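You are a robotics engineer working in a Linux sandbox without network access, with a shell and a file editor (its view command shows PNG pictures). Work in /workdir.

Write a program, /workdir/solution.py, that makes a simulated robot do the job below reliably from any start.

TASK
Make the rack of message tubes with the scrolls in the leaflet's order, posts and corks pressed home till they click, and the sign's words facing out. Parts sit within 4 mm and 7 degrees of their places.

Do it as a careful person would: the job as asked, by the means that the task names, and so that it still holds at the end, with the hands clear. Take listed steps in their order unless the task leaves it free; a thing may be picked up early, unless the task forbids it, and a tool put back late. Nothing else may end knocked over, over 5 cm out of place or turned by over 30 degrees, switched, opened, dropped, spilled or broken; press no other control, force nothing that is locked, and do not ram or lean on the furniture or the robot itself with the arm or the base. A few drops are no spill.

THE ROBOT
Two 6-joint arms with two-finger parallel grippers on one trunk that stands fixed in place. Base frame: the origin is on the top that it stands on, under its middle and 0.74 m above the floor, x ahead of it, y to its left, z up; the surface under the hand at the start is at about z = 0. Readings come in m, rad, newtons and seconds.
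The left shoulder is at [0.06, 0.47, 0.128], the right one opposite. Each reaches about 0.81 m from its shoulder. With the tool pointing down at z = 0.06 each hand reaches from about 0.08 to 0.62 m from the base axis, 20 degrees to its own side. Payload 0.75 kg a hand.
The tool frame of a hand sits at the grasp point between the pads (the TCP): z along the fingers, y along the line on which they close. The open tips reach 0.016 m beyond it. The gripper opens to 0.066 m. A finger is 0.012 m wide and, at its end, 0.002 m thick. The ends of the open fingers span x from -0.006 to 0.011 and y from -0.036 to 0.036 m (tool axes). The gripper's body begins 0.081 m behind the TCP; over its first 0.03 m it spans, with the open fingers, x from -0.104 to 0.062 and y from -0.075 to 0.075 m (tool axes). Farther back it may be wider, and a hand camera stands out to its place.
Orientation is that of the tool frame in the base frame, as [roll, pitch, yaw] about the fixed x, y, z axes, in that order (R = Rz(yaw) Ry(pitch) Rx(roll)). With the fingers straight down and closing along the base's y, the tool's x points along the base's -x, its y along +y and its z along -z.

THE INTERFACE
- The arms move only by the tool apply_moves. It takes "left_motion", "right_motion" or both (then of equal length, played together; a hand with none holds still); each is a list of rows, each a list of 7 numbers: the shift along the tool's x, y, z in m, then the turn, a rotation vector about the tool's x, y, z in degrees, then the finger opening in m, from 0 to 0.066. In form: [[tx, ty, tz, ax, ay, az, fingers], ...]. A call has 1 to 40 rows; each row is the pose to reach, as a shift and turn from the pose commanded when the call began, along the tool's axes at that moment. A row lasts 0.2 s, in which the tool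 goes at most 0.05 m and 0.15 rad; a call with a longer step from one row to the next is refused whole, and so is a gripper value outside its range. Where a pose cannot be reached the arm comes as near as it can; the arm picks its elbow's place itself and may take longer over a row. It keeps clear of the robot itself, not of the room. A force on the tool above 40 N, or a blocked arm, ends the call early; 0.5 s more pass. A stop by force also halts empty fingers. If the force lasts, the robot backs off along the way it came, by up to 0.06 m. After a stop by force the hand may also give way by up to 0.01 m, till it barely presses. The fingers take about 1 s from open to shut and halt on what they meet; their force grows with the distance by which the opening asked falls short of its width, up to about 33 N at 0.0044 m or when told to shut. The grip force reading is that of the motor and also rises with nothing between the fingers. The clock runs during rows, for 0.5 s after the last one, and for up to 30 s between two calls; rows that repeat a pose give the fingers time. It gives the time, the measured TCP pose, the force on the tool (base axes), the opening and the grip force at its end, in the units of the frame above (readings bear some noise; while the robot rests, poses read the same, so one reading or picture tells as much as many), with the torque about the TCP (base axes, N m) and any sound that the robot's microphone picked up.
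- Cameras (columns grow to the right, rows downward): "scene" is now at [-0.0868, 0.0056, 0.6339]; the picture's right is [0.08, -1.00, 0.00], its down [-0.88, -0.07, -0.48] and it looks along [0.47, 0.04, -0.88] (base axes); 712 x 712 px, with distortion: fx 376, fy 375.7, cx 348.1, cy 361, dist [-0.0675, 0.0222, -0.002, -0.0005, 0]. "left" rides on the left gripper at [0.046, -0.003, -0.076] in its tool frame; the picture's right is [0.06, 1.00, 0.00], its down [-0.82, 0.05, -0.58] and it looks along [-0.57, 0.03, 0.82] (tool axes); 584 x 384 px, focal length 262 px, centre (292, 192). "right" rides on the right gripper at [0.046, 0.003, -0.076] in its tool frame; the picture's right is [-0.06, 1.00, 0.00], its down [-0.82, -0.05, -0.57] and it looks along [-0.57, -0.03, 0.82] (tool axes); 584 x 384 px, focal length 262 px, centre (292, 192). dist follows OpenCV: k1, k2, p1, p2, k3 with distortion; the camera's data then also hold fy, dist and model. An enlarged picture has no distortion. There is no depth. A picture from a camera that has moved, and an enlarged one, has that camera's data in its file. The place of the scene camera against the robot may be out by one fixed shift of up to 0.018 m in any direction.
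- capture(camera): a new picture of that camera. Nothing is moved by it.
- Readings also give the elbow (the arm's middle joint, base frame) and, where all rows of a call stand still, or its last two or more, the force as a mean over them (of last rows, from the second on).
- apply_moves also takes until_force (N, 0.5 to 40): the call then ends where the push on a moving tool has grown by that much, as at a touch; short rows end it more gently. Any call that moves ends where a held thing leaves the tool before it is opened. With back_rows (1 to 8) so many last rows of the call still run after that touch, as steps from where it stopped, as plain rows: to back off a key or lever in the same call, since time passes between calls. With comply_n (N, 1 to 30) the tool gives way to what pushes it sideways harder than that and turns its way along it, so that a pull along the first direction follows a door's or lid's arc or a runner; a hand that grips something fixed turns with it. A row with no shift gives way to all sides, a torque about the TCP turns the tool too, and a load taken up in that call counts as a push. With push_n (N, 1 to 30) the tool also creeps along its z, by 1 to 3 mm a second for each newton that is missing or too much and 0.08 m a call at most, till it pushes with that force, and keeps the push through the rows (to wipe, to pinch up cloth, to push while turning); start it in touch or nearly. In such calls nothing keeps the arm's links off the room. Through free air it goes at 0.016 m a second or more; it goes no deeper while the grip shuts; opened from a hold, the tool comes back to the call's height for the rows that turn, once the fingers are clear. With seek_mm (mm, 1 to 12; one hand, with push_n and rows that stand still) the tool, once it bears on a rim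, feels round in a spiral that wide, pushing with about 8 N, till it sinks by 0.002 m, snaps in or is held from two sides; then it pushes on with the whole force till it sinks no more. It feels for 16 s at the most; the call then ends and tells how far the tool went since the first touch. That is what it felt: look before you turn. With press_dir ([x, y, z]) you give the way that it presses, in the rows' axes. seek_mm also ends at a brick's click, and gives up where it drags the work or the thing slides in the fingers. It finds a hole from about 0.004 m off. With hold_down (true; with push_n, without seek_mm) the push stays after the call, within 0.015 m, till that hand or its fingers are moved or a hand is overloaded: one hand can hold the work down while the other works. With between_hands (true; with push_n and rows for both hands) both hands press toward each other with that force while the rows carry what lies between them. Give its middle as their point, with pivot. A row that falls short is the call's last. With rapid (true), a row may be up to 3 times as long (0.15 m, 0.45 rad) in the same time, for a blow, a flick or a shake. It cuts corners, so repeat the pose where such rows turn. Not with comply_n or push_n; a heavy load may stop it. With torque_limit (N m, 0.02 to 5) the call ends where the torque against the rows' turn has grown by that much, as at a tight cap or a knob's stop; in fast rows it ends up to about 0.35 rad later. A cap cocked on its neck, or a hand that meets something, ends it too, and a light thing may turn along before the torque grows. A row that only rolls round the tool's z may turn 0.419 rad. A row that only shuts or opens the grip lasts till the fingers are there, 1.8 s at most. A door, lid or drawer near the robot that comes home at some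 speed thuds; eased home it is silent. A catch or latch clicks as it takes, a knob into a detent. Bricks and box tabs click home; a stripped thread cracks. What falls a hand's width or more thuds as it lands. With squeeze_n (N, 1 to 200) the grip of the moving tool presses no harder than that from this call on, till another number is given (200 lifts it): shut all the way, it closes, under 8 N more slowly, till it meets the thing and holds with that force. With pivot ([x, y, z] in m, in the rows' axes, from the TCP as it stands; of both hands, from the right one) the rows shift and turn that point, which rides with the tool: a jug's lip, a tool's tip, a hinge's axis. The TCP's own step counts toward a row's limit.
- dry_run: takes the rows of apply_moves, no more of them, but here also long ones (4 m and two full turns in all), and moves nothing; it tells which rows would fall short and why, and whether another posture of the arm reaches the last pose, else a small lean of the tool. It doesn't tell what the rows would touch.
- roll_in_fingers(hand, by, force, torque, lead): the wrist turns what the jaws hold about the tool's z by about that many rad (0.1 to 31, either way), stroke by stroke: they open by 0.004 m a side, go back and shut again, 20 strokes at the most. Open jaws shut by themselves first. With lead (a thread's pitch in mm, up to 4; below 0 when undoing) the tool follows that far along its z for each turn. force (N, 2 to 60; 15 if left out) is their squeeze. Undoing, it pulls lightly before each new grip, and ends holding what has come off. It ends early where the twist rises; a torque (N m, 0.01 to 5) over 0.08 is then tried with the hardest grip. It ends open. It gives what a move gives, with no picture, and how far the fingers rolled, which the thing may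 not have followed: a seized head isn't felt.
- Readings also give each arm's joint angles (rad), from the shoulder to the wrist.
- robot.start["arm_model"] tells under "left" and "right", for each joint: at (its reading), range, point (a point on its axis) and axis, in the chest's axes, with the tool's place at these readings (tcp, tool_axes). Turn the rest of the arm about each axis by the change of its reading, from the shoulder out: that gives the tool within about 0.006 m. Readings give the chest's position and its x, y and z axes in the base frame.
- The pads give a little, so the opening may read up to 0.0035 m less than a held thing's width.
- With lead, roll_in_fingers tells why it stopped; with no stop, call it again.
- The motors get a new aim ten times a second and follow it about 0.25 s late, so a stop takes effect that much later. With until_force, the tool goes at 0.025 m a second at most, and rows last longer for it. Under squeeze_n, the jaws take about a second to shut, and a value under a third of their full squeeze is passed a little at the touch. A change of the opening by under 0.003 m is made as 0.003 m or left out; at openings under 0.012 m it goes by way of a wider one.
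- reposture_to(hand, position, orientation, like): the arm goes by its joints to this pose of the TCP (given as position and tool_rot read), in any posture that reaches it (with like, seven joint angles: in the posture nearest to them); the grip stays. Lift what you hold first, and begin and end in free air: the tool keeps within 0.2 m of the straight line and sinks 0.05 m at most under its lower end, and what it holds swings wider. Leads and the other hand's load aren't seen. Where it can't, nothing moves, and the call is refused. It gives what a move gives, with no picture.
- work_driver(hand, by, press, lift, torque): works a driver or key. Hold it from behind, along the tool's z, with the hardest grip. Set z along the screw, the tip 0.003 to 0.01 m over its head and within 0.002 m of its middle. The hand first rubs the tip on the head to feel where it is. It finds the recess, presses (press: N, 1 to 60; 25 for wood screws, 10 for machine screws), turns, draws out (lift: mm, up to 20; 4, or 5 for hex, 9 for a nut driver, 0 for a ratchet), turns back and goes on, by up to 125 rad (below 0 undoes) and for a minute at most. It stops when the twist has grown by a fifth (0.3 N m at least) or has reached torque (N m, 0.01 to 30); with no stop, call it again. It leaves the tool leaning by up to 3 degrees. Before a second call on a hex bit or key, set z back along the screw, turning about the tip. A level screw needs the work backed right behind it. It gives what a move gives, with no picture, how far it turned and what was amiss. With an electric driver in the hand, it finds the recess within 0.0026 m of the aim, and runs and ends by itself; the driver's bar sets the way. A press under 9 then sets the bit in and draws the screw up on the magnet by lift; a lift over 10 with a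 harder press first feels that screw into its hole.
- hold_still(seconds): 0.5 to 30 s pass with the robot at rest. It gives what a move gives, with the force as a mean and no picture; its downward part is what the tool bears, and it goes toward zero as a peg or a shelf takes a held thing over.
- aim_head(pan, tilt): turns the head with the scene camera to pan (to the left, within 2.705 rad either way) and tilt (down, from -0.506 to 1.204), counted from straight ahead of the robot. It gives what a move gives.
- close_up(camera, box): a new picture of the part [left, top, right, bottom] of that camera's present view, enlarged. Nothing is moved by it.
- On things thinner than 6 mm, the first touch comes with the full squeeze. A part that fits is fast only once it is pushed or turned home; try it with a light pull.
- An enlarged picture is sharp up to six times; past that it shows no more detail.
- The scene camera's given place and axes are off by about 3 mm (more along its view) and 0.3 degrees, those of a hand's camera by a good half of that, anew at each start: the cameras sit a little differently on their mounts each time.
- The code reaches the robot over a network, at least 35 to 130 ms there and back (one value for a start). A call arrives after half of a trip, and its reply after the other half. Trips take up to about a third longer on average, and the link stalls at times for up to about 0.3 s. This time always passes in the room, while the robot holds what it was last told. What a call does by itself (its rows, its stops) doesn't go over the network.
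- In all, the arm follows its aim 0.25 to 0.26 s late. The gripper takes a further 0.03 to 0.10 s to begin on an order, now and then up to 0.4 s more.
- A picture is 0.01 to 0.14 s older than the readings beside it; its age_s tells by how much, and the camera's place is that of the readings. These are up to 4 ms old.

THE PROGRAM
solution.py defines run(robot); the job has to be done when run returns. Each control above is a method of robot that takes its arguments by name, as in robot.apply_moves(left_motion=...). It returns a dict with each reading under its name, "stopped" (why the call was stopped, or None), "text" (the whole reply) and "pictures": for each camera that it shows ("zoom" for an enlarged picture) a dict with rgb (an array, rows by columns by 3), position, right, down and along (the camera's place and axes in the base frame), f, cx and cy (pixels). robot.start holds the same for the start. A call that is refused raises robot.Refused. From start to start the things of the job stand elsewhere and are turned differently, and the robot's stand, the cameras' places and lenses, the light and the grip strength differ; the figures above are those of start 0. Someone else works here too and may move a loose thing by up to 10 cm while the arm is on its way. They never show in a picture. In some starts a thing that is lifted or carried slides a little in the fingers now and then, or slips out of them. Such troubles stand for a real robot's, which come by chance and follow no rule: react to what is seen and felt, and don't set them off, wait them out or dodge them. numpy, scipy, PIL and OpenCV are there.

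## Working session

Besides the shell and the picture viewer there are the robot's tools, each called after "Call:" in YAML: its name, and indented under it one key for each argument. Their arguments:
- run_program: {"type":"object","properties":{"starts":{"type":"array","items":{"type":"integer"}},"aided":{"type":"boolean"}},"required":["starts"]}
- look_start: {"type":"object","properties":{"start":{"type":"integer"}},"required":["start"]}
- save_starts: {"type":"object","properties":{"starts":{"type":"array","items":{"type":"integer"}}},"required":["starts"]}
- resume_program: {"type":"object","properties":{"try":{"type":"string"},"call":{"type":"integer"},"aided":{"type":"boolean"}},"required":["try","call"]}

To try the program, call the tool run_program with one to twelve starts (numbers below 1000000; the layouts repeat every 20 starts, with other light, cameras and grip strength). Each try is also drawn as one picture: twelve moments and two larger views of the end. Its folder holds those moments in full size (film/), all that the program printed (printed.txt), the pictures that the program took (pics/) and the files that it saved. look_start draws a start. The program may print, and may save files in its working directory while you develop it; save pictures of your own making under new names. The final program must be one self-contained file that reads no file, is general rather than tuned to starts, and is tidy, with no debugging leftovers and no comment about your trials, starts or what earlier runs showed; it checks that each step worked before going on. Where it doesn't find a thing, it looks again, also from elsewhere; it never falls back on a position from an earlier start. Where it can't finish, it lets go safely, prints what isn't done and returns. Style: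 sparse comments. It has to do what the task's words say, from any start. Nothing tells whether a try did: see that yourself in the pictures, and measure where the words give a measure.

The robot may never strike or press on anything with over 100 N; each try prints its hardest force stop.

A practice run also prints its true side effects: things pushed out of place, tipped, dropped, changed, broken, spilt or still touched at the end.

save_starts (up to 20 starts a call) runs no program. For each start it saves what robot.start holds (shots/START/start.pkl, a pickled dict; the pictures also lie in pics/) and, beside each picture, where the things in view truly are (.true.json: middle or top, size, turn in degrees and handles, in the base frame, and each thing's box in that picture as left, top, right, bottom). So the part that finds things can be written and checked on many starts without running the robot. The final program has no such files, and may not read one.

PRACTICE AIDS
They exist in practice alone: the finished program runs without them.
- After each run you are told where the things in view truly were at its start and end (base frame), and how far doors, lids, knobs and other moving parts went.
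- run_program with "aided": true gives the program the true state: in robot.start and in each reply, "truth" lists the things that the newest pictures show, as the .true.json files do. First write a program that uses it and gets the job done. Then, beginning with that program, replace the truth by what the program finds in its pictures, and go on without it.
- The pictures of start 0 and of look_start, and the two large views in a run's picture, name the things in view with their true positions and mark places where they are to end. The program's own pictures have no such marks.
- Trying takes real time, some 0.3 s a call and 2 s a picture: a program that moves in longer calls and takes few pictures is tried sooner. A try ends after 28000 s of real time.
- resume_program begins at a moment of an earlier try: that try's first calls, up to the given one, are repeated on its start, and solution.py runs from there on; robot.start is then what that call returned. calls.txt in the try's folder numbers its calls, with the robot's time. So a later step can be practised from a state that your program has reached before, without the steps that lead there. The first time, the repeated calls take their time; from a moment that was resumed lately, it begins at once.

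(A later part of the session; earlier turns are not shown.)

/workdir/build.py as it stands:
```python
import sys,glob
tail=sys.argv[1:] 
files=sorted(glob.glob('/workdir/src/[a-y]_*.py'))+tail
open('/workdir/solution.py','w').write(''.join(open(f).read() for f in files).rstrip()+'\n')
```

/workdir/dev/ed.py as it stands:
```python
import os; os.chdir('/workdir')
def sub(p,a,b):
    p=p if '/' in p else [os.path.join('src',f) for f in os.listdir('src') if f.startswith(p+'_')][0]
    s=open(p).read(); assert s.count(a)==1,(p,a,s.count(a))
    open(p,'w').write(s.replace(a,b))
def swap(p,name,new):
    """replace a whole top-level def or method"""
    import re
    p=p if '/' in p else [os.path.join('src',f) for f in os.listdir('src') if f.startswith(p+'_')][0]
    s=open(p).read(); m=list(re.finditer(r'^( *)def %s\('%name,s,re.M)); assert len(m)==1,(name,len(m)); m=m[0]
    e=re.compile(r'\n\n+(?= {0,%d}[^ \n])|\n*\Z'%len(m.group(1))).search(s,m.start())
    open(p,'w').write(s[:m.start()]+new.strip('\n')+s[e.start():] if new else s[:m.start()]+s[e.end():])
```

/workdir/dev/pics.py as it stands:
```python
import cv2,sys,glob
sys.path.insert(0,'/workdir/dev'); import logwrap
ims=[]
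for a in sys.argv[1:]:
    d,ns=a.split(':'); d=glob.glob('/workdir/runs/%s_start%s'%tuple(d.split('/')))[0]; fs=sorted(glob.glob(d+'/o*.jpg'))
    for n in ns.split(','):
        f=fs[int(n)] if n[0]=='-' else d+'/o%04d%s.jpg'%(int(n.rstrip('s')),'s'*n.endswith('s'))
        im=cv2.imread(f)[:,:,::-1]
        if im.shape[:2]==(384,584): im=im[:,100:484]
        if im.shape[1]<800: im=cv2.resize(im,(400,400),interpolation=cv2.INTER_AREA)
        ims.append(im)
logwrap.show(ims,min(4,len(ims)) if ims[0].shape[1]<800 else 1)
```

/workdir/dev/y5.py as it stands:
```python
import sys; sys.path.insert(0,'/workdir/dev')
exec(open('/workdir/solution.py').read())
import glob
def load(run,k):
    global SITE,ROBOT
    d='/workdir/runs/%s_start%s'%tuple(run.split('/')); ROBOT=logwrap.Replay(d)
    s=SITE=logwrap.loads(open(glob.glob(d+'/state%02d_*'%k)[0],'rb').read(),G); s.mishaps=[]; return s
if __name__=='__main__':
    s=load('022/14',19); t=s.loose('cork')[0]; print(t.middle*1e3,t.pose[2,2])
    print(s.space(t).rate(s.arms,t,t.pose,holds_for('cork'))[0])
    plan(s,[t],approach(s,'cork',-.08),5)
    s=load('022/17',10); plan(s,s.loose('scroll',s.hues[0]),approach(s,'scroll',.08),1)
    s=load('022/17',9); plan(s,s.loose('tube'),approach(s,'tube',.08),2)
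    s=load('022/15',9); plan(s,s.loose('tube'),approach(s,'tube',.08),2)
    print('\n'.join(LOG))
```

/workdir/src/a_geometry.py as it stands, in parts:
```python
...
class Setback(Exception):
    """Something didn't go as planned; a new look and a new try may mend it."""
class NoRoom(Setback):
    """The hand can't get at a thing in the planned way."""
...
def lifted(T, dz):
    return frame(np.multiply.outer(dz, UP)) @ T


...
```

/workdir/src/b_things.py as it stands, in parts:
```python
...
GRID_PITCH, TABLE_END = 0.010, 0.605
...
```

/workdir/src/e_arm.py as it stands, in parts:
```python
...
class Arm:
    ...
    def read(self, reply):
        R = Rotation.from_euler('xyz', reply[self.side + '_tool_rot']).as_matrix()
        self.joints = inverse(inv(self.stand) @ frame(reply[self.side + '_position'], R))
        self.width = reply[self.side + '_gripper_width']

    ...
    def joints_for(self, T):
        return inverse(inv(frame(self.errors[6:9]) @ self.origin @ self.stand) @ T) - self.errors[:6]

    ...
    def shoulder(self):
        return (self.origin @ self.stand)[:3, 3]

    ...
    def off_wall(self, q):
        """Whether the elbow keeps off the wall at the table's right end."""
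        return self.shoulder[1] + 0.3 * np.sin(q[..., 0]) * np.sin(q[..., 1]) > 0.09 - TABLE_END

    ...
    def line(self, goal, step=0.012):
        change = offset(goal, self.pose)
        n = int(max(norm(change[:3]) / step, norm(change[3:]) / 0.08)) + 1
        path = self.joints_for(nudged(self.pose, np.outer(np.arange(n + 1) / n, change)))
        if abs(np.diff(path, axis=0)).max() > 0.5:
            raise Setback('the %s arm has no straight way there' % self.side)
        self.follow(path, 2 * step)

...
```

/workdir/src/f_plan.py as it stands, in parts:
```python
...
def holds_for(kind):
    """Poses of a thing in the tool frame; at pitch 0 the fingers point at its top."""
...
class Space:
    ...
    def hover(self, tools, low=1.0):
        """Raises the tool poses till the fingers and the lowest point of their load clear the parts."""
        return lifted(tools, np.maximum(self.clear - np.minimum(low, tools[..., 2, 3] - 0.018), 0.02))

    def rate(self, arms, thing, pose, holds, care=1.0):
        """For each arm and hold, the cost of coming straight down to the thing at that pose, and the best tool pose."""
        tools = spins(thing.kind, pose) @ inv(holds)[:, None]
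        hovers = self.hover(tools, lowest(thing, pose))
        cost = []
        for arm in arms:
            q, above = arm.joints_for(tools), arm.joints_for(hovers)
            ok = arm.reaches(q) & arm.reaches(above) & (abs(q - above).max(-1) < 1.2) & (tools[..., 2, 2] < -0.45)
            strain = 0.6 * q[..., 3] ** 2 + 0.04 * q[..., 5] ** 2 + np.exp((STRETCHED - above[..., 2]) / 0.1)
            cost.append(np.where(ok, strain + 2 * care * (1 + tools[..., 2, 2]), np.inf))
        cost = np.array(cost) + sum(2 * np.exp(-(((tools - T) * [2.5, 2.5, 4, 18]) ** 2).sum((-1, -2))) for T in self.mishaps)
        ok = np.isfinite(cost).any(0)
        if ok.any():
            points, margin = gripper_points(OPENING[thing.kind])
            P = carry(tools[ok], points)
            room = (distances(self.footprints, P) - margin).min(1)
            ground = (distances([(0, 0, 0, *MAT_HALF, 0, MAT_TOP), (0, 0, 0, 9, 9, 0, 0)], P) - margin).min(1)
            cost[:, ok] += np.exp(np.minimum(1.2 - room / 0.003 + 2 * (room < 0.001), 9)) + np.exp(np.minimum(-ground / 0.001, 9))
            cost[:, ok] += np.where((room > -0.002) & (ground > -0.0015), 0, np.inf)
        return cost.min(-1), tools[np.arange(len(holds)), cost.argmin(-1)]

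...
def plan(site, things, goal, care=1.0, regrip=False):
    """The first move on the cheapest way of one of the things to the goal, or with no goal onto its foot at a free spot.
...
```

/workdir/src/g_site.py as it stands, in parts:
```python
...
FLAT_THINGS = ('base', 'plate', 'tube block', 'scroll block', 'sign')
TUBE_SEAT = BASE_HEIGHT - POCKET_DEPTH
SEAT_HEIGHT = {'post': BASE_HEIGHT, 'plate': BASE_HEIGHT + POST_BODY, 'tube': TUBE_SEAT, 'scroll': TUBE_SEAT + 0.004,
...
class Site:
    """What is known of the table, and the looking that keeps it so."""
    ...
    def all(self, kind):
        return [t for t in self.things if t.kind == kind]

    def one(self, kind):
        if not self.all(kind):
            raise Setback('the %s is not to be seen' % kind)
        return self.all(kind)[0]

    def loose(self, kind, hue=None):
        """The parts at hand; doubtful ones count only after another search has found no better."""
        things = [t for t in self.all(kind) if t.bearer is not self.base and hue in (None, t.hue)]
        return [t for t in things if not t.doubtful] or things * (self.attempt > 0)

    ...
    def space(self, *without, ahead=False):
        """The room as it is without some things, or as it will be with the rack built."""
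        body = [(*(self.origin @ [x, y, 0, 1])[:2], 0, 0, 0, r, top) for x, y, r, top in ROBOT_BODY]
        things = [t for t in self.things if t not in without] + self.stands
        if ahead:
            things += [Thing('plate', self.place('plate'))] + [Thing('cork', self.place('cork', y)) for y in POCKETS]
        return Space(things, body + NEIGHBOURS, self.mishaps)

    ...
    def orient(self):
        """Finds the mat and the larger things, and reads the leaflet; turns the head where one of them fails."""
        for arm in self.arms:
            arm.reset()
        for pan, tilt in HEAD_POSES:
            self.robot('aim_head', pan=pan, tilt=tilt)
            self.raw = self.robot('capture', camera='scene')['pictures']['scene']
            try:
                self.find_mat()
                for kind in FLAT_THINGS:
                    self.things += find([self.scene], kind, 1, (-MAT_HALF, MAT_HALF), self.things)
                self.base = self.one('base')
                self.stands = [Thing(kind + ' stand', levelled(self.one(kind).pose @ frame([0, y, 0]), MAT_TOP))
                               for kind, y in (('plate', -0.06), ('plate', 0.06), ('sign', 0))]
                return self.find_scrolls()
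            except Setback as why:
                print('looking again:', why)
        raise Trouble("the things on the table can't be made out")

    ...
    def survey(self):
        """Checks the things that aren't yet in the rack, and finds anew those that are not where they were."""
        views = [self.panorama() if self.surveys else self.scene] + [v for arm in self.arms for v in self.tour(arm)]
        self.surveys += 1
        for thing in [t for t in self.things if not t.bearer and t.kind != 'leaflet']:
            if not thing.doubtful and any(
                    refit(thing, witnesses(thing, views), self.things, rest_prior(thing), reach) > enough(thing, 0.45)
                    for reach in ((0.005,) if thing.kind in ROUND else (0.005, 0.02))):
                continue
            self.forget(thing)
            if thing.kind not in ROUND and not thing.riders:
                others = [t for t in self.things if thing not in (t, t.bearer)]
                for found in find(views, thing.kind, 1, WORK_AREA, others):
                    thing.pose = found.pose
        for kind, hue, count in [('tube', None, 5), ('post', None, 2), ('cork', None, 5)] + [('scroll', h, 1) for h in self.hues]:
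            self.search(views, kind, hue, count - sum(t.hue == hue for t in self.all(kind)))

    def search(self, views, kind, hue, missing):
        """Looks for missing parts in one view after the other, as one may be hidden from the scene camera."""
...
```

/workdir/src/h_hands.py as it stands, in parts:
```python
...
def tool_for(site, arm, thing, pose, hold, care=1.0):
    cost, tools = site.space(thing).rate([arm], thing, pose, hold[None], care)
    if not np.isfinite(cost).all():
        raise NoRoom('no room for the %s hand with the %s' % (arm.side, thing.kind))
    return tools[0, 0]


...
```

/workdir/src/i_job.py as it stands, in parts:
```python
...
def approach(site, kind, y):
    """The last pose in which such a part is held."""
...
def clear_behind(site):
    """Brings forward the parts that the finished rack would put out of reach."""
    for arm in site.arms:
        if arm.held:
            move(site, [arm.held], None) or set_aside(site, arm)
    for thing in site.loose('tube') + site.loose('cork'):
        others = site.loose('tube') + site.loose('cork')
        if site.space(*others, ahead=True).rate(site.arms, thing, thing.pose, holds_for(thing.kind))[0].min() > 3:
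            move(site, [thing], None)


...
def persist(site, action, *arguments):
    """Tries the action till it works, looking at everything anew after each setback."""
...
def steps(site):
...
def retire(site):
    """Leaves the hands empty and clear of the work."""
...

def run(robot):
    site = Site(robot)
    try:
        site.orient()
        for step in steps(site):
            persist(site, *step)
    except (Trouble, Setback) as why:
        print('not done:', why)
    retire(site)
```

```bash
cd /workdir && export OMP_NUM_THREADS=1 OPENBLAS_NUM_THREADS=1 && cat > /tmp/e.py <<'E'
exec(open('/workdir/dev/ed.py').read())
sub('e',"> 0.09 - TABLE_END","> 0.062 - TABLE_END")
sub('e',"return (self.origin @ self.stand)[:3, 3]","return (self.origin @ self.stand)[:3, 3] + self.errors[6:9]")
E
python3 /tmp/e.py; python3 build.py dev/devtail.py; cat > dev/y6.py <<'E'
__name__='x'; exec(open('/workdir/dev/y5.py').read())
np.set_printoptions(precision=2)
for run in ('023/37','023/38','023/34'):
    s=load(run,20); t=s.one('sign'); H=holds_for('sign'); print(run,s.arms[1].shoulder)
    c,T=s.space(t).rate(s.arms,t,t.pose,H); print(c)
    c2,T2=s.space(t).rate(s.arms,t,approach(s,'sign',0),H,3); print(c2)
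    for h in np.nonzero(np.isfinite(c2).any(0))[0]:
        a=s.arms[1]; print(h,'pick',a.joints_for(T[1,h]),a.joints_for(s.space(t).hover(T[1,h],.01)),'goal',a.joints_for(T2[1,h]))
s=load('023/19',10); t=s.loose('scroll',s.hues[0])[0]; _,_,a,h,_=plan(s,[t],approach(s,'scroll',.08),1); T=tool_for(s,a,t,t.pose,h)
print(a.joints_for(lifted(T,np.array([0,.02,.04,.08,.11]))))
s.mishaps=[T]; plan(s,[t],approach(s,'scroll',.08),1); print(LOG)
E
python3 dev/y6.py; python3 dev/pics.py 023/35:474
```

```text
023/37 [-0.31 -0.48  0.13]
[[ inf  inf  inf  inf  inf  inf  inf  inf  inf  inf  inf  inf  inf  inf]
 [1.12 0.5  0.62 0.29 0.31 0.11 0.25 0.05 0.35 0.17 0.5  0.45 0.7  0.97]]
[[  inf   inf   inf 41.07   inf 32.02  3.21  3.02 34.57   inf 37.63   inf   inf   inf]
 [  inf   inf 40.04   inf 32.23   inf   inf   inf   inf 34.89   inf 37.65   inf   inf]]
2 pick [ 0.59 -0.07  2.37  0.64  0.7   1.7 ] [ 0.59 -0.29  2.11  0.45  1.13  2.  ] goal [0.96 0.5  1.48 0.22 0.75 2.37]
3 pick [ 0.99  0.31  1.85 -0.19  1.39 -0.51] [ 0.99  0.15  1.61 -0.19  1.78 -0.6 ] goal [ 1.13  1.19  0.2  -0.31  2.1  -0.54]
4 pick [ 0.72 -0.02  2.25  0.27  0.81  2.13] [ 0.72 -0.21  1.98  0.21  1.26  2.23] goal [1.02 0.6  1.24 0.01 1.07 2.57]
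5 pick [ 0.92  0.18  1.98 -0.09  1.18 -0.61] [ 0.92  0.02  1.73 -0.08  1.59 -0.66] goal [ 1.1   1.15  0.2  -0.2   1.93 -0.54]
6 pick [0.83 0.06 2.13 0.04 0.99 2.38] [ 0.83 -0.11  1.86  0.04  1.42  2.38] goal [ 1.06  0.75  0.95 -0.1   1.39  2.64]
7 pick [ 0.84  0.07  2.11  0.04  0.99 -0.75] [ 0.84 -0.1   1.84  0.04  1.42 -0.75] goal [ 1.07  0.78  0.9  -0.1   1.41 -0.5 ]
8 pick [ 0.91  0.16  2.   -0.09  1.18  2.53] [ 0.91  0.    1.74 -0.08  1.59  2.47] goal [ 1.1   1.02  0.45 -0.19  1.81  2.63]
9 pick [ 0.74 -0.01  2.23  0.26  0.82 -1.  ] [ 0.74 -0.2   1.96  0.21  1.27 -0.89] goal [ 1.02  0.62  1.21  0.01  1.08 -0.57]
10 pick [ 0.97  0.26  1.89 -0.17  1.34  2.61] [ 0.97  0.1   1.65 -0.17  1.74  2.52] goal [ 1.12  1.18  0.2  -0.29  2.07  2.6 ]
11 pick [ 0.64 -0.06  2.33  0.54  0.72 -1.3 ] [ 0.64 -0.27  2.06  0.38  1.15 -1.06] goal [ 0.98  0.53  1.4   0.16  0.84 -0.7 ]
023/38 [-0.25 -0.49  0.13]
[[ inf  inf  inf  inf  inf  inf  inf  inf  inf  inf  inf  inf  inf  inf]
 [ inf 0.49  inf 0.29  inf 0.1  0.3  0.04 0.4   inf 0.54  inf 0.75  inf]]
[[  inf   inf   inf 45.76 39.07 32.06  2.17  2.43 34.54 38.53 37.67   inf   inf   inf]
 [  inf   inf 47.93   inf 32.1    inf  3.87  4.87   inf 34.61   inf 37.68   inf   inf]]
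2 pick [ 0.77 -0.19  2.51  0.58  0.59  1.91] [ 0.77 -0.43  2.23  0.35  1.06  2.24] goal [1.08 0.43 1.6  0.12 0.66 2.55]
3 pick [ 1.14  0.24  1.95 -0.2   1.35 -0.32] [ 1.14  0.07  1.72 -0.19  1.75 -0.4 ] goal [ 1.23  1.19  0.19 -0.34  2.1  -0.4 ]
4 pick [ 0.9  -0.13  2.38  0.19  0.74  2.36] [ 0.9  -0.33  2.09  0.13  1.22  2.46] goal [ 1.13  0.53  1.37 -0.06  0.98  2.73]
5 pick [ 1.08  0.1   2.09 -0.12  1.13 -0.41] [ 1.08 -0.07  1.83 -0.11  1.56 -0.45] goal [ 1.21  0.91  0.69 -0.23  1.68 -0.34]
6 pick [ 0.99 -0.03  2.24 -0.01  0.93  2.6 ] [ 0.99 -0.21  1.96 -0.01  1.39  2.6 ] goal [ 1.17  0.67  1.11 -0.16  1.3   2.8 ]
7 pick [ 1.01 -0.02  2.23 -0.01  0.93 -0.54] [ 1.01 -0.2   1.95 -0.01  1.39 -0.54] goal [ 1.18  0.69  1.07 -0.16  1.32 -0.34]
8 pick [ 1.07  0.08  2.11 -0.12  1.13  2.73] [ 1.07 -0.09  1.85 -0.11  1.56  2.68] goal [ 1.2   0.87  0.76 -0.23  1.65  2.81]
9 pick [ 0.91 -0.12  2.36  0.18  0.74 -0.76] [ 0.91 -0.31  2.07  0.13  1.22 -0.67] goal [ 1.14  0.55  1.34 -0.06  1.   -0.4 ]
10 pick [ 1.12  0.19  2.   -0.18  1.3   2.8 ] [ 1.12  0.02  1.76 -0.18  1.71  2.73] goal [ 1.22  1.18  0.19 -0.32  2.07  2.74]
11 pick [ 0.82 -0.18  2.46  0.46  0.62 -1.08] [ 0.82 -0.4   2.18  0.29  1.09 -0.83] goal [ 1.1   0.46  1.53  0.06  0.75 -0.52]
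023/34 [-0.3  -0.44  0.13]
[[ inf  inf  inf  inf  inf  inf  inf  inf  inf  inf  inf  inf  inf  inf]
 [0.98 0.53 0.55 0.32 0.26 0.13 0.22 0.06 0.33 0.17 0.5  0.44 0.71 0.91]]
[[  inf   inf   inf 46.29   inf 32.72   inf   inf 35.84   inf 37.72   inf   inf   inf]
 [  inf   inf 45.1    inf 32.01   inf  2.46  2.3  42.49 34.54   inf 37.62   inf   inf]]
2 pick [ 0.47 -0.15  2.47  0.59  0.71  1.48] [ 0.47 -0.39  2.19  0.4   1.16  1.79] goal [0.93 0.37 1.69 0.21 0.63 2.2 ]
3 pick [ 0.96  0.2   2.02 -0.29  1.28 -0.61] [ 0.96  0.02  1.79 -0.28  1.69 -0.71] goal [ 1.13  1.03  0.5  -0.37  1.92 -0.59]
4 pick [ 0.63 -0.12  2.37  0.22  0.78  1.92] [ 0.63 -0.32  2.08  0.15  1.25  2.04] goal [ 1.    0.46  1.5  -0.04  0.92  2.45]
5 pick [ 0.87  0.06  2.14 -0.18  1.09 -0.73] [ 0.87 -0.11  1.88 -0.16  1.52 -0.8 ] goal [ 1.09  0.76  0.97 -0.26  1.52 -0.55]
6 pick [ 0.76 -0.05  2.27 -0.03  0.92  2.21] [ 0.76 -0.23  1.98 -0.03  1.38  2.22] goal [ 1.05  0.58  1.28 -0.17  1.2   2.55]
7 pick [ 0.77 -0.04  2.25 -0.03  0.92 -0.91] [ 0.77 -0.22  1.97 -0.03  1.38 -0.91] goal [ 1.05  0.6   1.24 -0.17  1.21 -0.58]
8 pick [ 0.86  0.05  2.16 -0.18  1.09  2.4 ] [ 0.86 -0.13  1.89 -0.16  1.53  2.33] goal [ 1.09  0.73  1.01 -0.26  1.5   2.59]
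9 pick [ 0.65 -0.12  2.36  0.21  0.78 -1.19] [ 0.65 -0.31  2.07  0.15  1.25 -1.08] goal [ 1.    0.47  1.47 -0.05  0.93 -0.68]
10 pick [ 0.93  0.15  2.07 -0.27  1.24  2.5 ] [ 0.93 -0.03  1.82 -0.26  1.65  2.4 ] goal [ 1.12  0.91  0.71 -0.34  1.78  2.58]
11 pick [ 0.53 -0.15  2.44  0.49  0.71 -1.52] [ 0.53 -0.37  2.15  0.33  1.17 -1.26] goal [ 0.96  0.4   1.63  0.13  0.71 -0.85]
[[ 0.23  0.62  1.3   0.44  1.75 -2.41]
 [ 0.23  0.6   1.27  0.44  1.8  -2.38]
 [ 0.23  0.58  1.24  0.45  1.84 -2.36]
 [ 0.23  0.55  1.16  0.47  1.94 -2.3 ]
 [ 0.23  0.54  1.07  0.49  2.02 -2.25]]
['[0] PLAN scroll cost 1.86 right from [  72.05 -306.96   46.11] up 1.0 pitch 42 goal cpu 0.2', '[0] PLAN scroll cost 1.87 right from [  72.05 -306.96   46.11] up 1.0 pitch 42 goal cpu 0.2']
```

View /workdir/v/a.png

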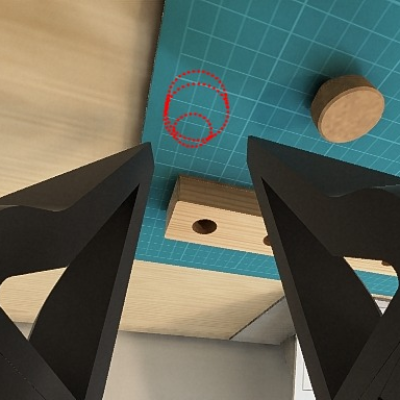

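```bash
cd /workdir && export OMP_NUM_THREADS=1 OPENBLAS_NUM_THREADS=1 && cat > /tmp/e.py <<'E'
exec(open('/workdir/dev/ed.py').read())
sub('f',"""            cost.append(np.where(ok, strain + 2 * care * (1 + tools[..., 2, 2]), np.inf))
""","""            turning = 0.04 * ((tools - arm.pose)[..., :3, :3] ** 2).sum((-1, -2))
            cost.append(np.where(ok, strain + turning + 2 * care * (1 + tools[..., 2, 2]), np.inf))
""")
sub('e',"raise Setback('the %s arm has no straight way there'","raise NoRoom('the %s arm has no straight way there'")
sub('i',"""        except Setback as why:
            print('setback:', why)
            site.mishaps""","""        except (Setback, ValueError) as why:
            print('setback:', why)
            site.mishaps""")
E
python3 /tmp/e.py; python3 build.py dev/devtail.py; python3 dev/y6.py | tail -6; for s in 34 35 37 38 21 29; do echo -n "$s: "; grep -E 'PLAN' runs/023_start$s/notes.txt | sed -E 's/.*PLAN (\w)\w* cost ([0-9.]+) (\w).*pitch (-?[0-9]+) (g)?.*/\1\2\3\4\5/' | grep -v none | tr '\n' ' '; echo; done
```

```text
[[ 0.73  0.57  1.39 -0.58  1.66  2.39]
 [ 0.73  0.55  1.36 -0.58  1.71  2.37]
 [ 0.73  0.53  1.33 -0.59  1.75  2.34]
 [ 0.73  0.49  1.25 -0.6   1.85  2.28]
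 [ 0.73  0.48  1.17 -0.62  1.93  2.22]]
['[0] PLAN scroll cost 2.16 right from [  72.05 -306.96   46.11] up 1.0 pitch 42 goal cpu 0.1', '[0] PLAN scroll cost 2.22 right from [  72.05 -306.96   46.11] up 1.0 pitch 42 goal cpu 0.1']
34: p5.1l60 p0.318l12g p6.21l52g p7.37l-90 p4.54r-45 p0.307r12g p0.315r12g t0.986r32g t1.68l42g t1.04l32g t0.668l22g t0.527l12g s0.847r32g s0.798r22g s0.566r22g s0.371r12g s0.318r12g c0.904l12g c1.5l12g c0.949r12g c2.99l32g c10r150 c5.53r60 c0.835r12g s2.36r0g 
35: p4.6l-45 p0.325l12g p8.14l-55 p2.38r32g p0.342r12g t2l42g t1.97l42g t1.04l32g t4.83l-55g t6.84l-55g s0.899r32g s0.871r32g s0.572r22g s0.388r12g s0.321r12g c0.982l12g c1.36l12g c1.04r12g 
37: p4.64l52 p0.31l12g p7.72l-90 p4.73l52 p0.31r12g p0.433l12g t1.42l32g t1.01l32g t0.632l22g t5.41l-55g t5.57l-55g s1.85r42g s1.08r32g s0.74r32g s0.622r22g s0.381r12g c0.844l12g c0.913l12g c2.24r22g c3.62r32g c4.06l32g 
38: p4.57l-55 p0.319l12g p7.87l90 p4.56l42g p0.251l12g t1.01l32g t0.668l22g t0.467l12g t0.266l12g t0.253l12g s1.58r42g s0.959r32g s0.696r22g s0.432r12g s0.32r12g c0.802l12g c1.03l12g c1.37r12g c0.876r12g c4.37l32g 
21: p7.86l-90 p5.22l60 p0.312l12g p4.48l42g c0.949l22 p0.503l12g t1.35l32g t1.01l32g t0.618l22g t0.563l22g t1.03l32g s1.88r42g s1.11r32g s0.823r32g s0.631r22g s0.378r12g c0.882l12g c0.845l12g c1.13l12g c1.32r12g c1.77r22g 
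29: p4.72l52 p0.332l0g p7.86l-90 p5.3l52 p0.31r12g p0.465l12g t1.43l32g t1.01l32g t0.639l22g t5.73l120 t2.11l42g t7.32l120 t2.11l42g s1.86r42g s1.08r32g s0.822r32g s0.624r22g s0.373r12g c0.853l12g c0.889l12g c1.7r22g c1.16r12g c2.71r22g 
```

```bash
cd /workdir && python3 - <<'E'
import re,glob,numpy as np
for f in sorted(glob.glob('runs/02[0-3]_start*/notes.txt')):
    if '021_start13' in f or '021_start15' in f or '022_start18' in f or '021_start14' in f: continue
    L=open(f).read().split('\n'); out=[]
    for i,l in enumerate(L[:-1]):
        m=re.match(r'\[(\d+)\]\s+fit (\w+) r4 \[(.*)\] ([\d.]+)',l); n=re.match(r'\[(\d+)\]\s+fit (\w+) r12 \[(.*)\] ([\d.]+)',L[i+1])
        if m and n:
            d=np.array(m[3].split(),float)+np.array(n[3].split(),float)
            if float(n[4])>float(m[4])+.06 or np.linalg.norm(np.array(m[3].split(),float)[:3])>3.5: out.append('%s:%s%s %s>%s'%(m[1],m[2],d.round(0).astype(int).tolist(),m[4][:4],n[4][:4]))
    print(f[5:-10],*out)
E
```

```text
020_start10
020_start11 140:post[0, -1, 1, -137, 105, 0] 0.41>0.78 159:post[0, 0, 0, -49, 37, 0] 0.66>0.76 320:scroll[1, 0, -1, -44, 4, -1] 0.77>0.83 573:cork[0, 0, 0, 62, 24, 0] 0.54>0.68
021_start12 59:post[-1, 3, -4, 3, 2, 0] 0.50>0.74 127:post[-1, -1, 2, -95, 84, 0] 0.46>0.68 540:cork[1, 1, -1, 26, -13, 0] 0.59>0.66 743:sign[0, -2, -4, -35, 16, -2] 0.58>0.75
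022_start13
022_start14 345:tube[0, 0, -4, 1, 0, 0] 0.34>0.43
022_start15
022_start16 523:cork[0, 2, -1, -47, 3, 0] 0.56>0.65 559:cork[0, 0, -1, -38, -4, 0] 0.5>0.64
022_start17
023_start19
023_start21
023_start29 601:cork[0, 1, 0, 56, -49, 0] 0.51>0.61
023_start34 101:post[-1, -2, -2, -44, 26, 2] 0.66>0.77
023_start35
023_start37 72:post[0, -1, -3, -29, -2, 0] 0.65>0.75
023_start38 88:post[0, 0, -3, -92, 54, 8] 0.54>0.79
```

```bash
cd /workdir && export OMP_NUM_THREADS=1 OPENBLAS_NUM_THREADS=1 && cat > /tmp/e.py <<'E'
exec(open('/workdir/dev/ed.py').read())
sub('g',"TUBE_SEAT = BASE","PARTS = {'post': 2, 'plate': 1, 'tube': 5, 'scroll': 5, 'cork': 5, 'sign': 1}\nTUBE_SEAT = BASE")
sub('g',"""        for kind, hue, count in [('tube', None, 5), ('post', None, 2), ('cork', None, 5)] + [('scroll', h, 1) for h in self.hues]:
            self.search(views, kind, hue, count - sum(t.hue == hue for t in self.all(kind)))
""","""        for kind in ('tube', 'post', 'cork'):
            self.search(views, kind, None, PARTS[kind] - len(self.all(kind)))
        for hue in self.hues:
            self.search(views, 'scroll', hue, 1 - sum(t.hue == hue for t in self.things))
""")
sub('i','''    """Brings forward the parts that the finished rack would put out of reach."""
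''','''    """Brings forward the parts that the finished rack would put out of reach."""
    if site.attempt > 3:
        return
''')
swap('i','run','''def run(robot):
    site, to_mount = Site(robot), dict(PARTS)
    try:
        site.orient()
        for action, *arguments in steps(site):
            persist(site, action, *arguments)
            if action is install:
                to_mount[arguments[0]] -= 1
    except (Trouble, Setback) as why:
        print('not done: %s; still to mount: %s' % (why, ', '.join('%d x %s' % (n, k) for k, n in to_mount.items() if n)))
    retire(site)
''')
E
python3 /tmp/e.py; python3 build.py dev/devtail.py; python3 dev/y2.py runs/022_start1[568] | sed -E 's/\[ *(-?[0-9]+) +(-?[0-9]+) +(-?[0-9]+)\]/(\1,\2,\3)/g' | grep SURVEY | cut -c1-260; tail -5 src/i_job.py
```

```text
022_start15 ['[40] SURVEY t(-19,188,52):1.12 t(126,314,52):0.97 t(-31,451,12):0.92 t(140,454,13):0.91 t(141,115,53):0.89 p(-159,226,21):1.26 p(-180,292,13):1.24 c(144,237,20):1.34 c(136,-213,20):1.32 c(6,-378,20):1.31 c(-47,305,20):1.30 c(30,215,20):1.18'] 6s
022_start16 ['[40] SURVEY t(34,281,52):1.22 t(-27,306,52):1.21 t(32,461,14):0.95 t(72,160,55):0.95 t(130,127,52):0.92 p(-63,171,19):1.39 p(-197,214,6):1.25 c(28,-388,20):1.39 c(106,-83,20):1.37 c(94,42,20):1.36 c(6,230,20):1.36 c(113,410,11):1.26'] 7s
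022_start18 ['[40] SURVEY t(-25,292,53):1.14 t(37,255,52):1.12 t(-10,167,52):0.98 t(113,201,52):0.96 t(119,348,52):0.88 p(-148,37,19):1.33 p(-169,292,16):1.22 c(151,-266,20):1.34 c(13,-211,20):1.31 c(-46,236,21):1.29 c(83,121,20):1.28 c(64,410,10):1.20'] 9s
            if action is install:
                to_mount[arguments[0]] -= 1
    except (Trouble, Setback) as why:
        print('not done: %s; still to mount: %s' % (why, ', '.join('%d x %s' % (n, k) for k, n in to_mount.items() if n)))
    retire(site)
```

Call:
run_program:
  starts: [40,41,42,43,44,45,46,47]
  aided: true

```text
start 40: the program ran to its end; ended at 885 s after 643 calls; force stops 0; side effects: none; picture: runs/024_start40/film.png
truly, at the start (base frame, m): rack top plate middle [0.27, 0.015, 0.021], turned -90.0 degrees; message tube middle [0.475, 0.343, 0.053], turned 100.0 degrees; pink message scroll middle [0.437, -0.292, 0.046], turned -90.0 degrees; message tube middle [0.507, 0.474, 0.012], turned -176.0 degrees; yellow message scroll middle [0.437, -0.151, 0.046], turned -90.0 degrees; message tube middle [0.396, 0.298, 0.053], turned 178.0 degrees; green message scroll middle [0.437, -0.339, 0.046], turned -90.0 degrees; message tube middle [0.509, 0.118, 0.053], turned 161.0 degrees; blue message scroll middle [0.437, -0.198, 0.046], turned -90.0 degrees; message tube middle [0.481, 0.172, 0.053], turned -111.0 degrees; purple message scroll middle [0.437, -0.245, 0.046], turned -90.0 degrees; rack sign middle [0.27, -0.225, 0.025], turned -90.0 degrees; rack post middle [0.185, 0.107, 0.011], turned -71.0 degrees; rack post middle [0.27, 0.388, 0.019], turned 162.0 degrees; cork stopper middle [0.389, 0.345, 0.021], turned -18.0 degrees; cork stopper middle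 [0.514, 0.279, 0.021], turned 39.0 degrees
truly, at the end (base frame, m): rack top plate middle [0.391, 0.019, 0.069], turned -90.0 degrees; message tube middle [0.39, 0.059, 0.063], turned 49.0 degrees; pink message scroll middle [0.391, 0.098, 0.057], turned 60.0 degrees; message tube middle [0.39, 0.099, 0.063], turned 2.0 degrees; yellow message scroll middle [0.39, 0.06, 0.057], turned -59.0 degrees; message tube middle [0.39, 0.019, 0.063], turned 152.0 degrees; green message scroll middle [0.39, 0.02, 0.057], turned -44.0 degrees; message tube middle [0.391, -0.022, 0.063], turned 141.0 degrees; blue message scroll middle [0.391, -0.021, 0.057], turned -48.0 degrees; message tube middle [0.391, -0.061, 0.063], turned -141.0 degrees; purple message scroll middle [0.389, -0.061, 0.057], turned -80.0 degrees; rack sign middle [0.354, 0.019, 0.035], turned -90.0 degrees; rack post middle [0.391, -0.091, 0.051], turned -176.0 degrees; rack post middle [0.39, 0.129, 0.051], turned -57.0 degrees; cork stopper middle [0.39, 0.059, 0.107], turned -68.0 degrees; cork stopper middle [0.39, 0.099, 0.107], turned 38.0 degrees
setback: the base is not where it was

start 41: the program ran to its end; ended at 896 s after 666 calls; force stops 0; side effects: none; picture: runs/024_start41/film.png
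truly, at the start (base frame, m): rack top plate middle [0.27, 0.015, 0.021], turned -90.0 degrees; message tube middle [0.371, 0.306, 0.053], turned -169.0 degrees; pink message scroll middle [0.437, -0.292, 0.046], turned -90.0 degrees; message tube middle [0.489, 0.397, 0.053], turned 82.0 degrees; yellow message scroll middle [0.437, -0.151, 0.046], turned -90.0 degrees; message tube middle [0.351, 0.247, 0.053], turned 26.0 degrees; green message scroll middle [0.437, -0.339, 0.046], turned -90.0 degrees; message tube middle [0.483, 0.153, 0.053], turned 164.0 degrees; blue message scroll middle [0.437, -0.198, 0.046], turned -90.0 degrees; message tube middle [0.5, 0.091, 0.053], turned 12.0 degrees; purple message scroll middle [0.437, -0.245, 0.046], turned -90.0 degrees; rack sign middle [0.27, -0.225, 0.025], turned -90.0 degrees; rack post middle [0.277, 0.167, 0.019], turned 40.0 degrees; rack post middle [0.268, 0.212, 0.019], turned 153.0 degrees; cork stopper middle [0.501, 0.347, 0.021], turned 47.0 degrees; cork stopper middle [0.351, 0.386, 0.021], turned 54.0 degrees
truly, at the end (base frame, m): rack top plate middle [0.393, 0.022, 0.069], turned -89.0 degrees; message tube middle [0.393, -0.018, 0.063], turned 162.0 degrees; pink message scroll middle [0.389, 0.104, 0.057], turned 62.0 degrees; message tube middle [0.391, 0.062, 0.063], turned 45.0 degrees; yellow message scroll middle [0.39, 0.062, 0.057], turned -58.0 degrees; message tube middle [0.392, 0.022, 0.063], turned 7.0 degrees; green message scroll middle [0.392, 0.023, 0.057], turned -55.0 degrees; message tube middle [0.394, -0.058, 0.063], turned 146.0 degrees; blue message scroll middle [0.392, -0.017, 0.057], turned -42.0 degrees; message tube middle [0.39, 0.103, 0.063], turned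 2.0 degrees; purple message scroll middle [0.393, -0.058, 0.057], turned -78.0 degrees; rack sign middle [0.356, 0.02, 0.038], turned -90.0 degrees; rack post middle [0.39, 0.131, 0.051], turned 26.0 degrees; rack post middle [0.394, -0.089, 0.051], turned 136.0 degrees; cork stopper middle [0.392, 0.022, 0.107], turned 8.0 degrees; cork stopper middle [0.39, 0.103, 0.107], turned 4.0 degrees

start 42: the program ran to its end; ended at 945 s after 670 calls; force stops 0; side effects: none; picture: runs/024_start42/film.png
truly, at the start (base frame, m): rack top plate middle [0.27, 0.015, 0.021], turned -90.0 degrees; message tube middle [0.393, 0.255, 0.053], turned 24.0 degrees; pink message scroll middle [0.437, -0.292, 0.046], turned -90.0 degrees; message tube middle [0.493, 0.249, 0.053], turned 39.0 degrees; yellow message scroll middle [0.437, -0.151, 0.046], turned -90.0 degrees; message tube middle [0.379, 0.465, 0.012], turned -1.0 degrees; green message scroll middle [0.437, -0.339, 0.046], turned -90.0 degrees; message tube middle [0.497, 0.142, 0.053], turned -62.0 degrees; blue message scroll middle [0.437, -0.198, 0.046], turned -90.0 degrees; message tube middle [0.483, -0.015, 0.053], turned -2.0 degrees; purple message scroll middle [0.437, -0.245, 0.046], turned -90.0 degrees; rack sign middle [0.27, -0.225, 0.025], turned -90.0 degrees; rack post middle [0.217, -0.036, 0.019], turned -6.0 degrees; rack post middle [0.192, 0.014, 0.014], turned -150.0 degrees; cork stopper middle [0.51, 0.402, 0.021], turned 40.0 degrees; cork stopper middle [0.386, 0.334, 0.021], turned 17.0 degrees
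truly, at the end (base frame, m): rack top plate middle [0.393, 0.017, 0.069], turned -89.0 degrees; message tube middle [0.392, 0.017, 0.063], turned -6.0 degrees; pink message scroll middle [0.392, 0.098, 0.057], turned 61.0 degrees; message tube middle [0.393, -0.023, 0.063], turned 10.0 degrees; yellow message scroll middle [0.392, 0.058, 0.057], turned -31.0 degrees; message tube middle [0.392, 0.097, 0.063], turned -173.0 degrees; green message scroll middle [0.392, 0.018, 0.057], turned -34.0 degrees; message tube middle [0.392, 0.057, 0.063], turned -96.0 degrees; blue message scroll middle [0.393, -0.022, 0.057], turned -104.0 degrees; message tube middle [0.393, -0.063, 0.063], turned 2.0 degrees; purple message scroll middle [0.394, -0.062, 0.057], turned -92.0 degrees; rack sign middle [0.356, 0.016, 0.035], turned -89.0 degrees; rack post middle [0.391, 0.126, 0.051], turned -99.0 degrees; rack post middle [0.393, -0.094, 0.051], turned 96.0 degrees; cork stopper middle [0.392, 0.097, 0.107], turned 11.0 degrees; cork stopper middle [0.392, 0.057, 0.107], turned -34.0 degrees

start 43: the program ran to its end; ended at 1006 s after 721 calls; force stops 0; side effects: none; picture: runs/024_start43/film.png
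truly, at the start (base frame, m): rack top plate middle [0.27, 0.015, 0.021], turned -90.0 degrees; message tube middle [0.491, 0.413, 0.053], turned 81.0 degrees; pink message scroll middle [0.437, -0.292, 0.046], turned -90.0 degrees; message tube middle [0.585, 0.303, 0.012], turned 84.0 degrees; yellow message scroll middle [0.437, -0.151, 0.046], turned -90.0 degrees; message tube middle [0.325, 0.308, 0.053], turned -26.0 degrees; green message scroll middle [0.437, -0.339, 0.046], turned -90.0 degrees; message tube middle [0.49, 0.114, 0.053], turned -2.0 degrees; blue message scroll middle [0.437, -0.198, 0.046], turned -90.0 degrees; message tube middle [0.447, 0.119, 0.053], turned -109.0 degrees; purple message scroll middle [0.437, -0.245, 0.046], turned -90.0 degrees; rack sign middle [0.27, -0.225, 0.025], turned -90.0 degrees; rack post middle [0.214, 0.102, 0.019], turned -5.0 degrees; rack post middle [0.238, 0.318, 0.019], turned -140.0 degrees; cork stopper middle [0.346, 0.376, 0.021], turned -38.0 degrees; cork stopper middle [0.392, 0.29, 0.021], turned 95.0 degrees
truly, at the end (base frame, m): rack top plate middle [0.392, 0.015, 0.069], turned -89.0 degrees; message tube middle [0.391, 0.015, 0.063], turned 31.0 degrees; pink message scroll middle [0.391, 0.095, 0.057], turned 61.0 degrees; message tube middle [0.391, 0.055, 0.063], turned -101.0 degrees; yellow message scroll middle [0.394, 0.055, 0.057], turned -58.0 degrees; message tube middle [0.392, -0.026, 0.063], turned -56.0 degrees; green message scroll middle [0.392, 0.017, 0.057], turned -52.0 degrees; message tube middle [0.391, 0.095, 0.063], turned -22.0 degrees; blue message scroll middle [0.394, -0.026, 0.057], turned -55.0 degrees; message tube middle [0.393, -0.066, 0.063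], turned -130.0 degrees; purple message scroll middle [0.394, -0.066, 0.057], turned -80.0 degrees; rack sign middle [0.355, 0.015, 0.035], turned -89.0 degrees; rack post middle [0.39, 0.125, 0.051], turned -124.0 degrees; rack post middle [0.392, -0.095, 0.051], turned 65.0 degrees; cork stopper middle [0.391, 0.095, 0.107], turned -45.0 degrees; cork stopper middle [0.391, 0.015, 0.107], turned 36.0 degrees
setback: no tube is to be seen
setback: the cork is not where it was

start 44: the program ran to its end; ended at 1024 s after 705 calls; force stops 0; side effects: none; picture: runs/024_start44/film.png
truly, at the start (base frame, m): rack top plate middle [0.27, 0.015, 0.021], turned -90.0 degrees; message tube middle [0.504, 0.314, 0.053], turned 117.0 degrees; pink message scroll middle [0.437, -0.292, 0.046], turned -90.0 degrees; message tube middle [0.507, 0.378, 0.053], turned 131.0 degrees; yellow message scroll middle [0.437, -0.151, 0.046], turned -90.0 degrees; message tube middle [0.371, 0.402, 0.053], turned 47.0 degrees; green message scroll middle [0.437, -0.339, 0.046], turned -90.0 degrees; message tube middle [0.364, 0.181, 0.053], turned 140.0 degrees; blue message scroll middle [0.437, -0.198, 0.046], turned -90.0 degrees; message tube middle [0.452, -0.049, 0.053], turned -169.0 degrees; purple message scroll middle [0.437, -0.245, 0.046], turned -90.0 degrees; rack sign middle [0.27, -0.225, 0.025], turned -90.0 degrees; rack post middle [0.17, 0.212, 0.009], turned 139.0 degrees; rack post middle [0.183, 0.287, 0.009], turned 159.0 degrees; cork stopper middle [0.479, 0.271, 0.021], turned 178.0 degrees; cork stopper middle [0.434, 0.431, 0.013], turned -179.0 degrees
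truly, at the end (base frame, m): rack top plate middle [0.392, 0.018, 0.069], turned -89.0 degrees; message tube middle [0.39, 0.099, 0.063], turned 69.0 degrees; pink message scroll middle [0.39, 0.098, 0.057], turned 62.0 degrees; message tube middle [0.39, 0.058, 0.063], turned 91.0 degrees; yellow message scroll middle [0.39, 0.059, 0.057], turned -58.0 degrees; message tube middle [0.391, -0.022, 0.063], turned -3.0 degrees; green message scroll middle [0.392, 0.019, 0.057], turned -49.0 degrees; message tube middle [0.391, 0.018, 0.063], turned 120.0 degrees; blue message scroll middle [0.391, -0.022, 0.057], turned -46.0 degrees; message tube middle [0.392, -0.062, 0.063], turned -168.0 degrees; purple message scroll middle [0.391, -0.062, 0.057], turned -80.0 degrees; rack sign middle [0.355, 0.018, 0.035], turned -89.0 degrees; rack post middle [0.393, -0.092, 0.051], turned -65.0 degrees; rack post middle [0.389, 0.128, 0.051], turned -123.0 degrees; cork stopper middle [0.39, 0.058, 0.107], turned 121.0 degrees; cork stopper middle [0.392, -0.062, 0.107], turned 125.0 degrees
setback: the post can't be gripped as it is needed

start 45: the program ran to its end; ended at 888 s after 642 calls; force stops 0; side effects: none; picture: runs/024_start45/film.png
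truly, at the start (base frame, m): rack top plate middle [0.27, 0.015, 0.021], turned -90.0 degrees; message tube middle [0.383, 0.396, 0.053], turned 10.0 degrees; pink message scroll middle [0.437, -0.292, 0.046], turned -90.0 degrees; message tube middle [0.33, 0.369, 0.053], turned 66.0 degrees; yellow message scroll middle [0.437, -0.151, 0.046], turned -90.0 degrees; message tube middle [0.576, 0.407, 0.012], turned 90.0 degrees; green message scroll middle [0.437, -0.339, 0.046], turned -90.0 degrees; message tube middle [0.51, 0.091, 0.053], turned -80.0 degrees; blue message scroll middle [0.437, -0.198, 0.046], turned -90.0 degrees; message tube middle [0.503, 0.008, 0.053], turned 88.0 degrees; purple message scroll middle [0.437, -0.245, 0.046], turned -90.0 degrees; rack sign middle [0.27, -0.225, 0.025], turned -90.0 degrees; rack post middle [0.187, 0.238, 0.011], turned 122.0 degrees; rack post middle [0.224, 0.316, 0.019], turned 138.0 degrees; cork stopper middle [0.353, 0.259, 0.021], turned 104.0 degrees; cork stopper middle [0.394, 0.329, 0.021], turned 34.0 degrees
truly, at the end (base frame, m): rack top plate middle [0.391, 0.018, 0.069], turned -90.0 degrees; message tube middle [0.389, 0.017, 0.063], turned -41.0 degrees; pink message scroll middle [0.389, 0.097, 0.057], turned 60.0 degrees; message tube middle [0.39, -0.022, 0.063], turned 45.0 degrees; yellow message scroll middle [0.389, 0.058, 0.057], turned -59.0 degrees; message tube middle [0.39, 0.097, 0.063], turned 38.0 degrees; green message scroll middle [0.39, 0.017, 0.057], turned -49.0 degrees; message tube middle [0.39, 0.058, 0.063], turned -99.0 degrees; blue message scroll middle [0.39, -0.024, 0.057], turned -22.0 degrees; message tube middle [0.39, -0.063, 0.063], turned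 88.0 degrees; purple message scroll middle [0.391, -0.063, 0.057], turned -80.0 degrees; rack sign middle [0.356, 0.017, 0.035], turned -90.0 degrees; rack post middle [0.391, -0.093, 0.051], turned 34.0 degrees; rack post middle [0.389, 0.127, 0.051], turned 16.0 degrees; cork stopper middle [0.39, 0.097, 0.107], turned 104.0 degrees; cork stopper middle [0.39, 0.058, 0.107], turned -16.0 degrees

start 46: the program ran to its end; ended at 933 s after 655 calls; force stops 0; side effects: none; picture: runs/024_start46/film.png
truly, at the start (base frame, m): rack top plate middle [0.27, 0.015, 0.021], turned -90.0 degrees; message tube middle [0.336, 0.277, 0.053], turned -102.0 degrees; pink message scroll middle [0.437, -0.292, 0.046], turned -90.0 degrees; message tube middle [0.412, 0.465, 0.012], turned -5.0 degrees; yellow message scroll middle [0.437, -0.151, 0.046], turned -90.0 degrees; message tube middle [0.519, 0.317, 0.053], turned -158.0 degrees; green message scroll middle [0.437, -0.339, 0.046], turned -90.0 degrees; message tube middle [0.493, 0.193, 0.053], turned -62.0 degrees; blue message scroll middle [0.437, -0.198, 0.046], turned -90.0 degrees; message tube middle [0.458, -0.016, 0.053], turned 51.0 degrees; purple message scroll middle [0.437, -0.245, 0.046], turned -90.0 degrees; rack sign middle [0.27, -0.225, 0.025], turned -90.0 degrees; rack post middle [0.184, -0.057, 0.009], turned -178.0 degrees; rack post middle [0.179, 0.008, 0.009], turned 44.0 degrees; cork stopper middle [0.508, 0.264, 0.021], turned -102.0 degrees; cork stopper middle [0.337, 0.432, 0.013], turned -180.0 degrees
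truly, at the end (base frame, m): rack top plate middle [0.392, 0.015, 0.069], turned -89.0 degrees; message tube middle [0.391, 0.015, 0.063], turned -132.0 degrees; pink message scroll middle [0.392, 0.096, 0.057], turned -48.0 degrees; message tube middle [0.39, 0.096, 0.063], turned 141.0 degrees; yellow message scroll middle [0.391, 0.054, 0.057], turned -59.0 degrees; message tube middle [0.392, -0.024, 0.063], turned 162.0 degrees; green message scroll middle [0.392, 0.015, 0.057], turned -48.0 degrees; message tube middle [0.39, 0.055, 0.063], turned -92.0 degrees; blue message scroll middle [0.393, -0.026, 0.057], turned -47.0 degrees; message tube middle [0.393, -0.065, 0.063], turned 51.0 degrees; purple message scroll middle [0.392, -0.065, 0.057], turned -69.0 degrees; rack sign middle [0.356, 0.016, 0.035], turned -89.0 degrees; rack post middle [0.39, 0.126, 0.051], turned -64.0 degrees; rack post middle [0.393, -0.094, 0.051], turned 135.0 degrees; cork stopper middle [0.39, 0.096, 0.107], turned -121.0 degrees; cork stopper middle [0.393, -0.065, 0.107], turned -2.0 degrees

start 47: the program ran to its end; ended at 909 s after 650 calls; force stops 0; side effects: none; picture: runs/024_start47/film.png
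truly, at the start (base frame, m): rack top plate middle [0.27, 0.015, 0.021], turned -90.0 degrees; message tube middle [0.339, 0.27, 0.053], turned -133.0 degrees; pink message scroll middle [0.437, -0.292, 0.046], turned -90.0 degrees; message tube middle [0.52, 0.361, 0.053], turned -81.0 degrees; yellow message scroll middle [0.437, -0.151, 0.046], turned -90.0 degrees; message tube middle [0.316, 0.362, 0.053], turned -112.0 degrees; green message scroll middle [0.437, -0.339, 0.046], turned -90.0 degrees; message tube middle [0.437, 0.225, 0.056], turned -90.0 degrees; blue message scroll middle [0.437, -0.198, 0.046], turned -90.0 degrees; message tube middle [0.502, -0.125, 0.053], turned -70.0 degrees; purple message scroll middle [0.437, -0.245, 0.046], turned -90.0 degrees; rack sign middle [0.27, -0.225, 0.025], turned -90.0 degrees; rack post middle [0.25, 0.367, 0.019], turned -153.0 degrees; rack post middle [0.2, 0.294, 0.017], turned 146.0 degrees; cork stopper middle [0.476, 0.279, 0.021], turned 155.0 degrees; cork stopper middle [0.567, 0.274, 0.011], turned 63.0 degrees
truly, at the end (base frame, m): rack top plate middle [0.39, 0.016, 0.069], turned -90.0 degrees; message tube middle [0.39, 0.015, 0.063], turned -153.0 degrees; pink message scroll middle [0.389, 0.096, 0.057], turned 60.0 degrees; message tube middle [0.389, -0.025, 0.063], turned -131.0 degrees; yellow message scroll middle [0.389, 0.058, 0.057], turned -60.0 degrees; message tube middle [0.389, 0.095, 0.063], turned -141.0 degrees; green message scroll middle [0.39, 0.017, 0.057], turned -48.0 degrees; message tube middle [0.389, 0.056, 0.063], turned -119.0 degrees; blue message scroll middle [0.389, -0.025, 0.057], turned -44.0 degrees; message tube middle [0.39, -0.064,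 0.063], turned -60.0 degrees; purple message scroll middle [0.389, -0.064, 0.057], turned -70.0 degrees; rack sign middle [0.354, 0.014, 0.035], turned -90.0 degrees; rack post middle [0.39, -0.095, 0.051], turned 130.0 degrees; rack post middle [0.389, 0.125, 0.051], turned -94.0 degrees; cork stopper middle [0.389, 0.056, 0.107], turned 94.0 degrees; cork stopper middle [0.39, -0.064, 0.107], turned 137.0 degrees
```

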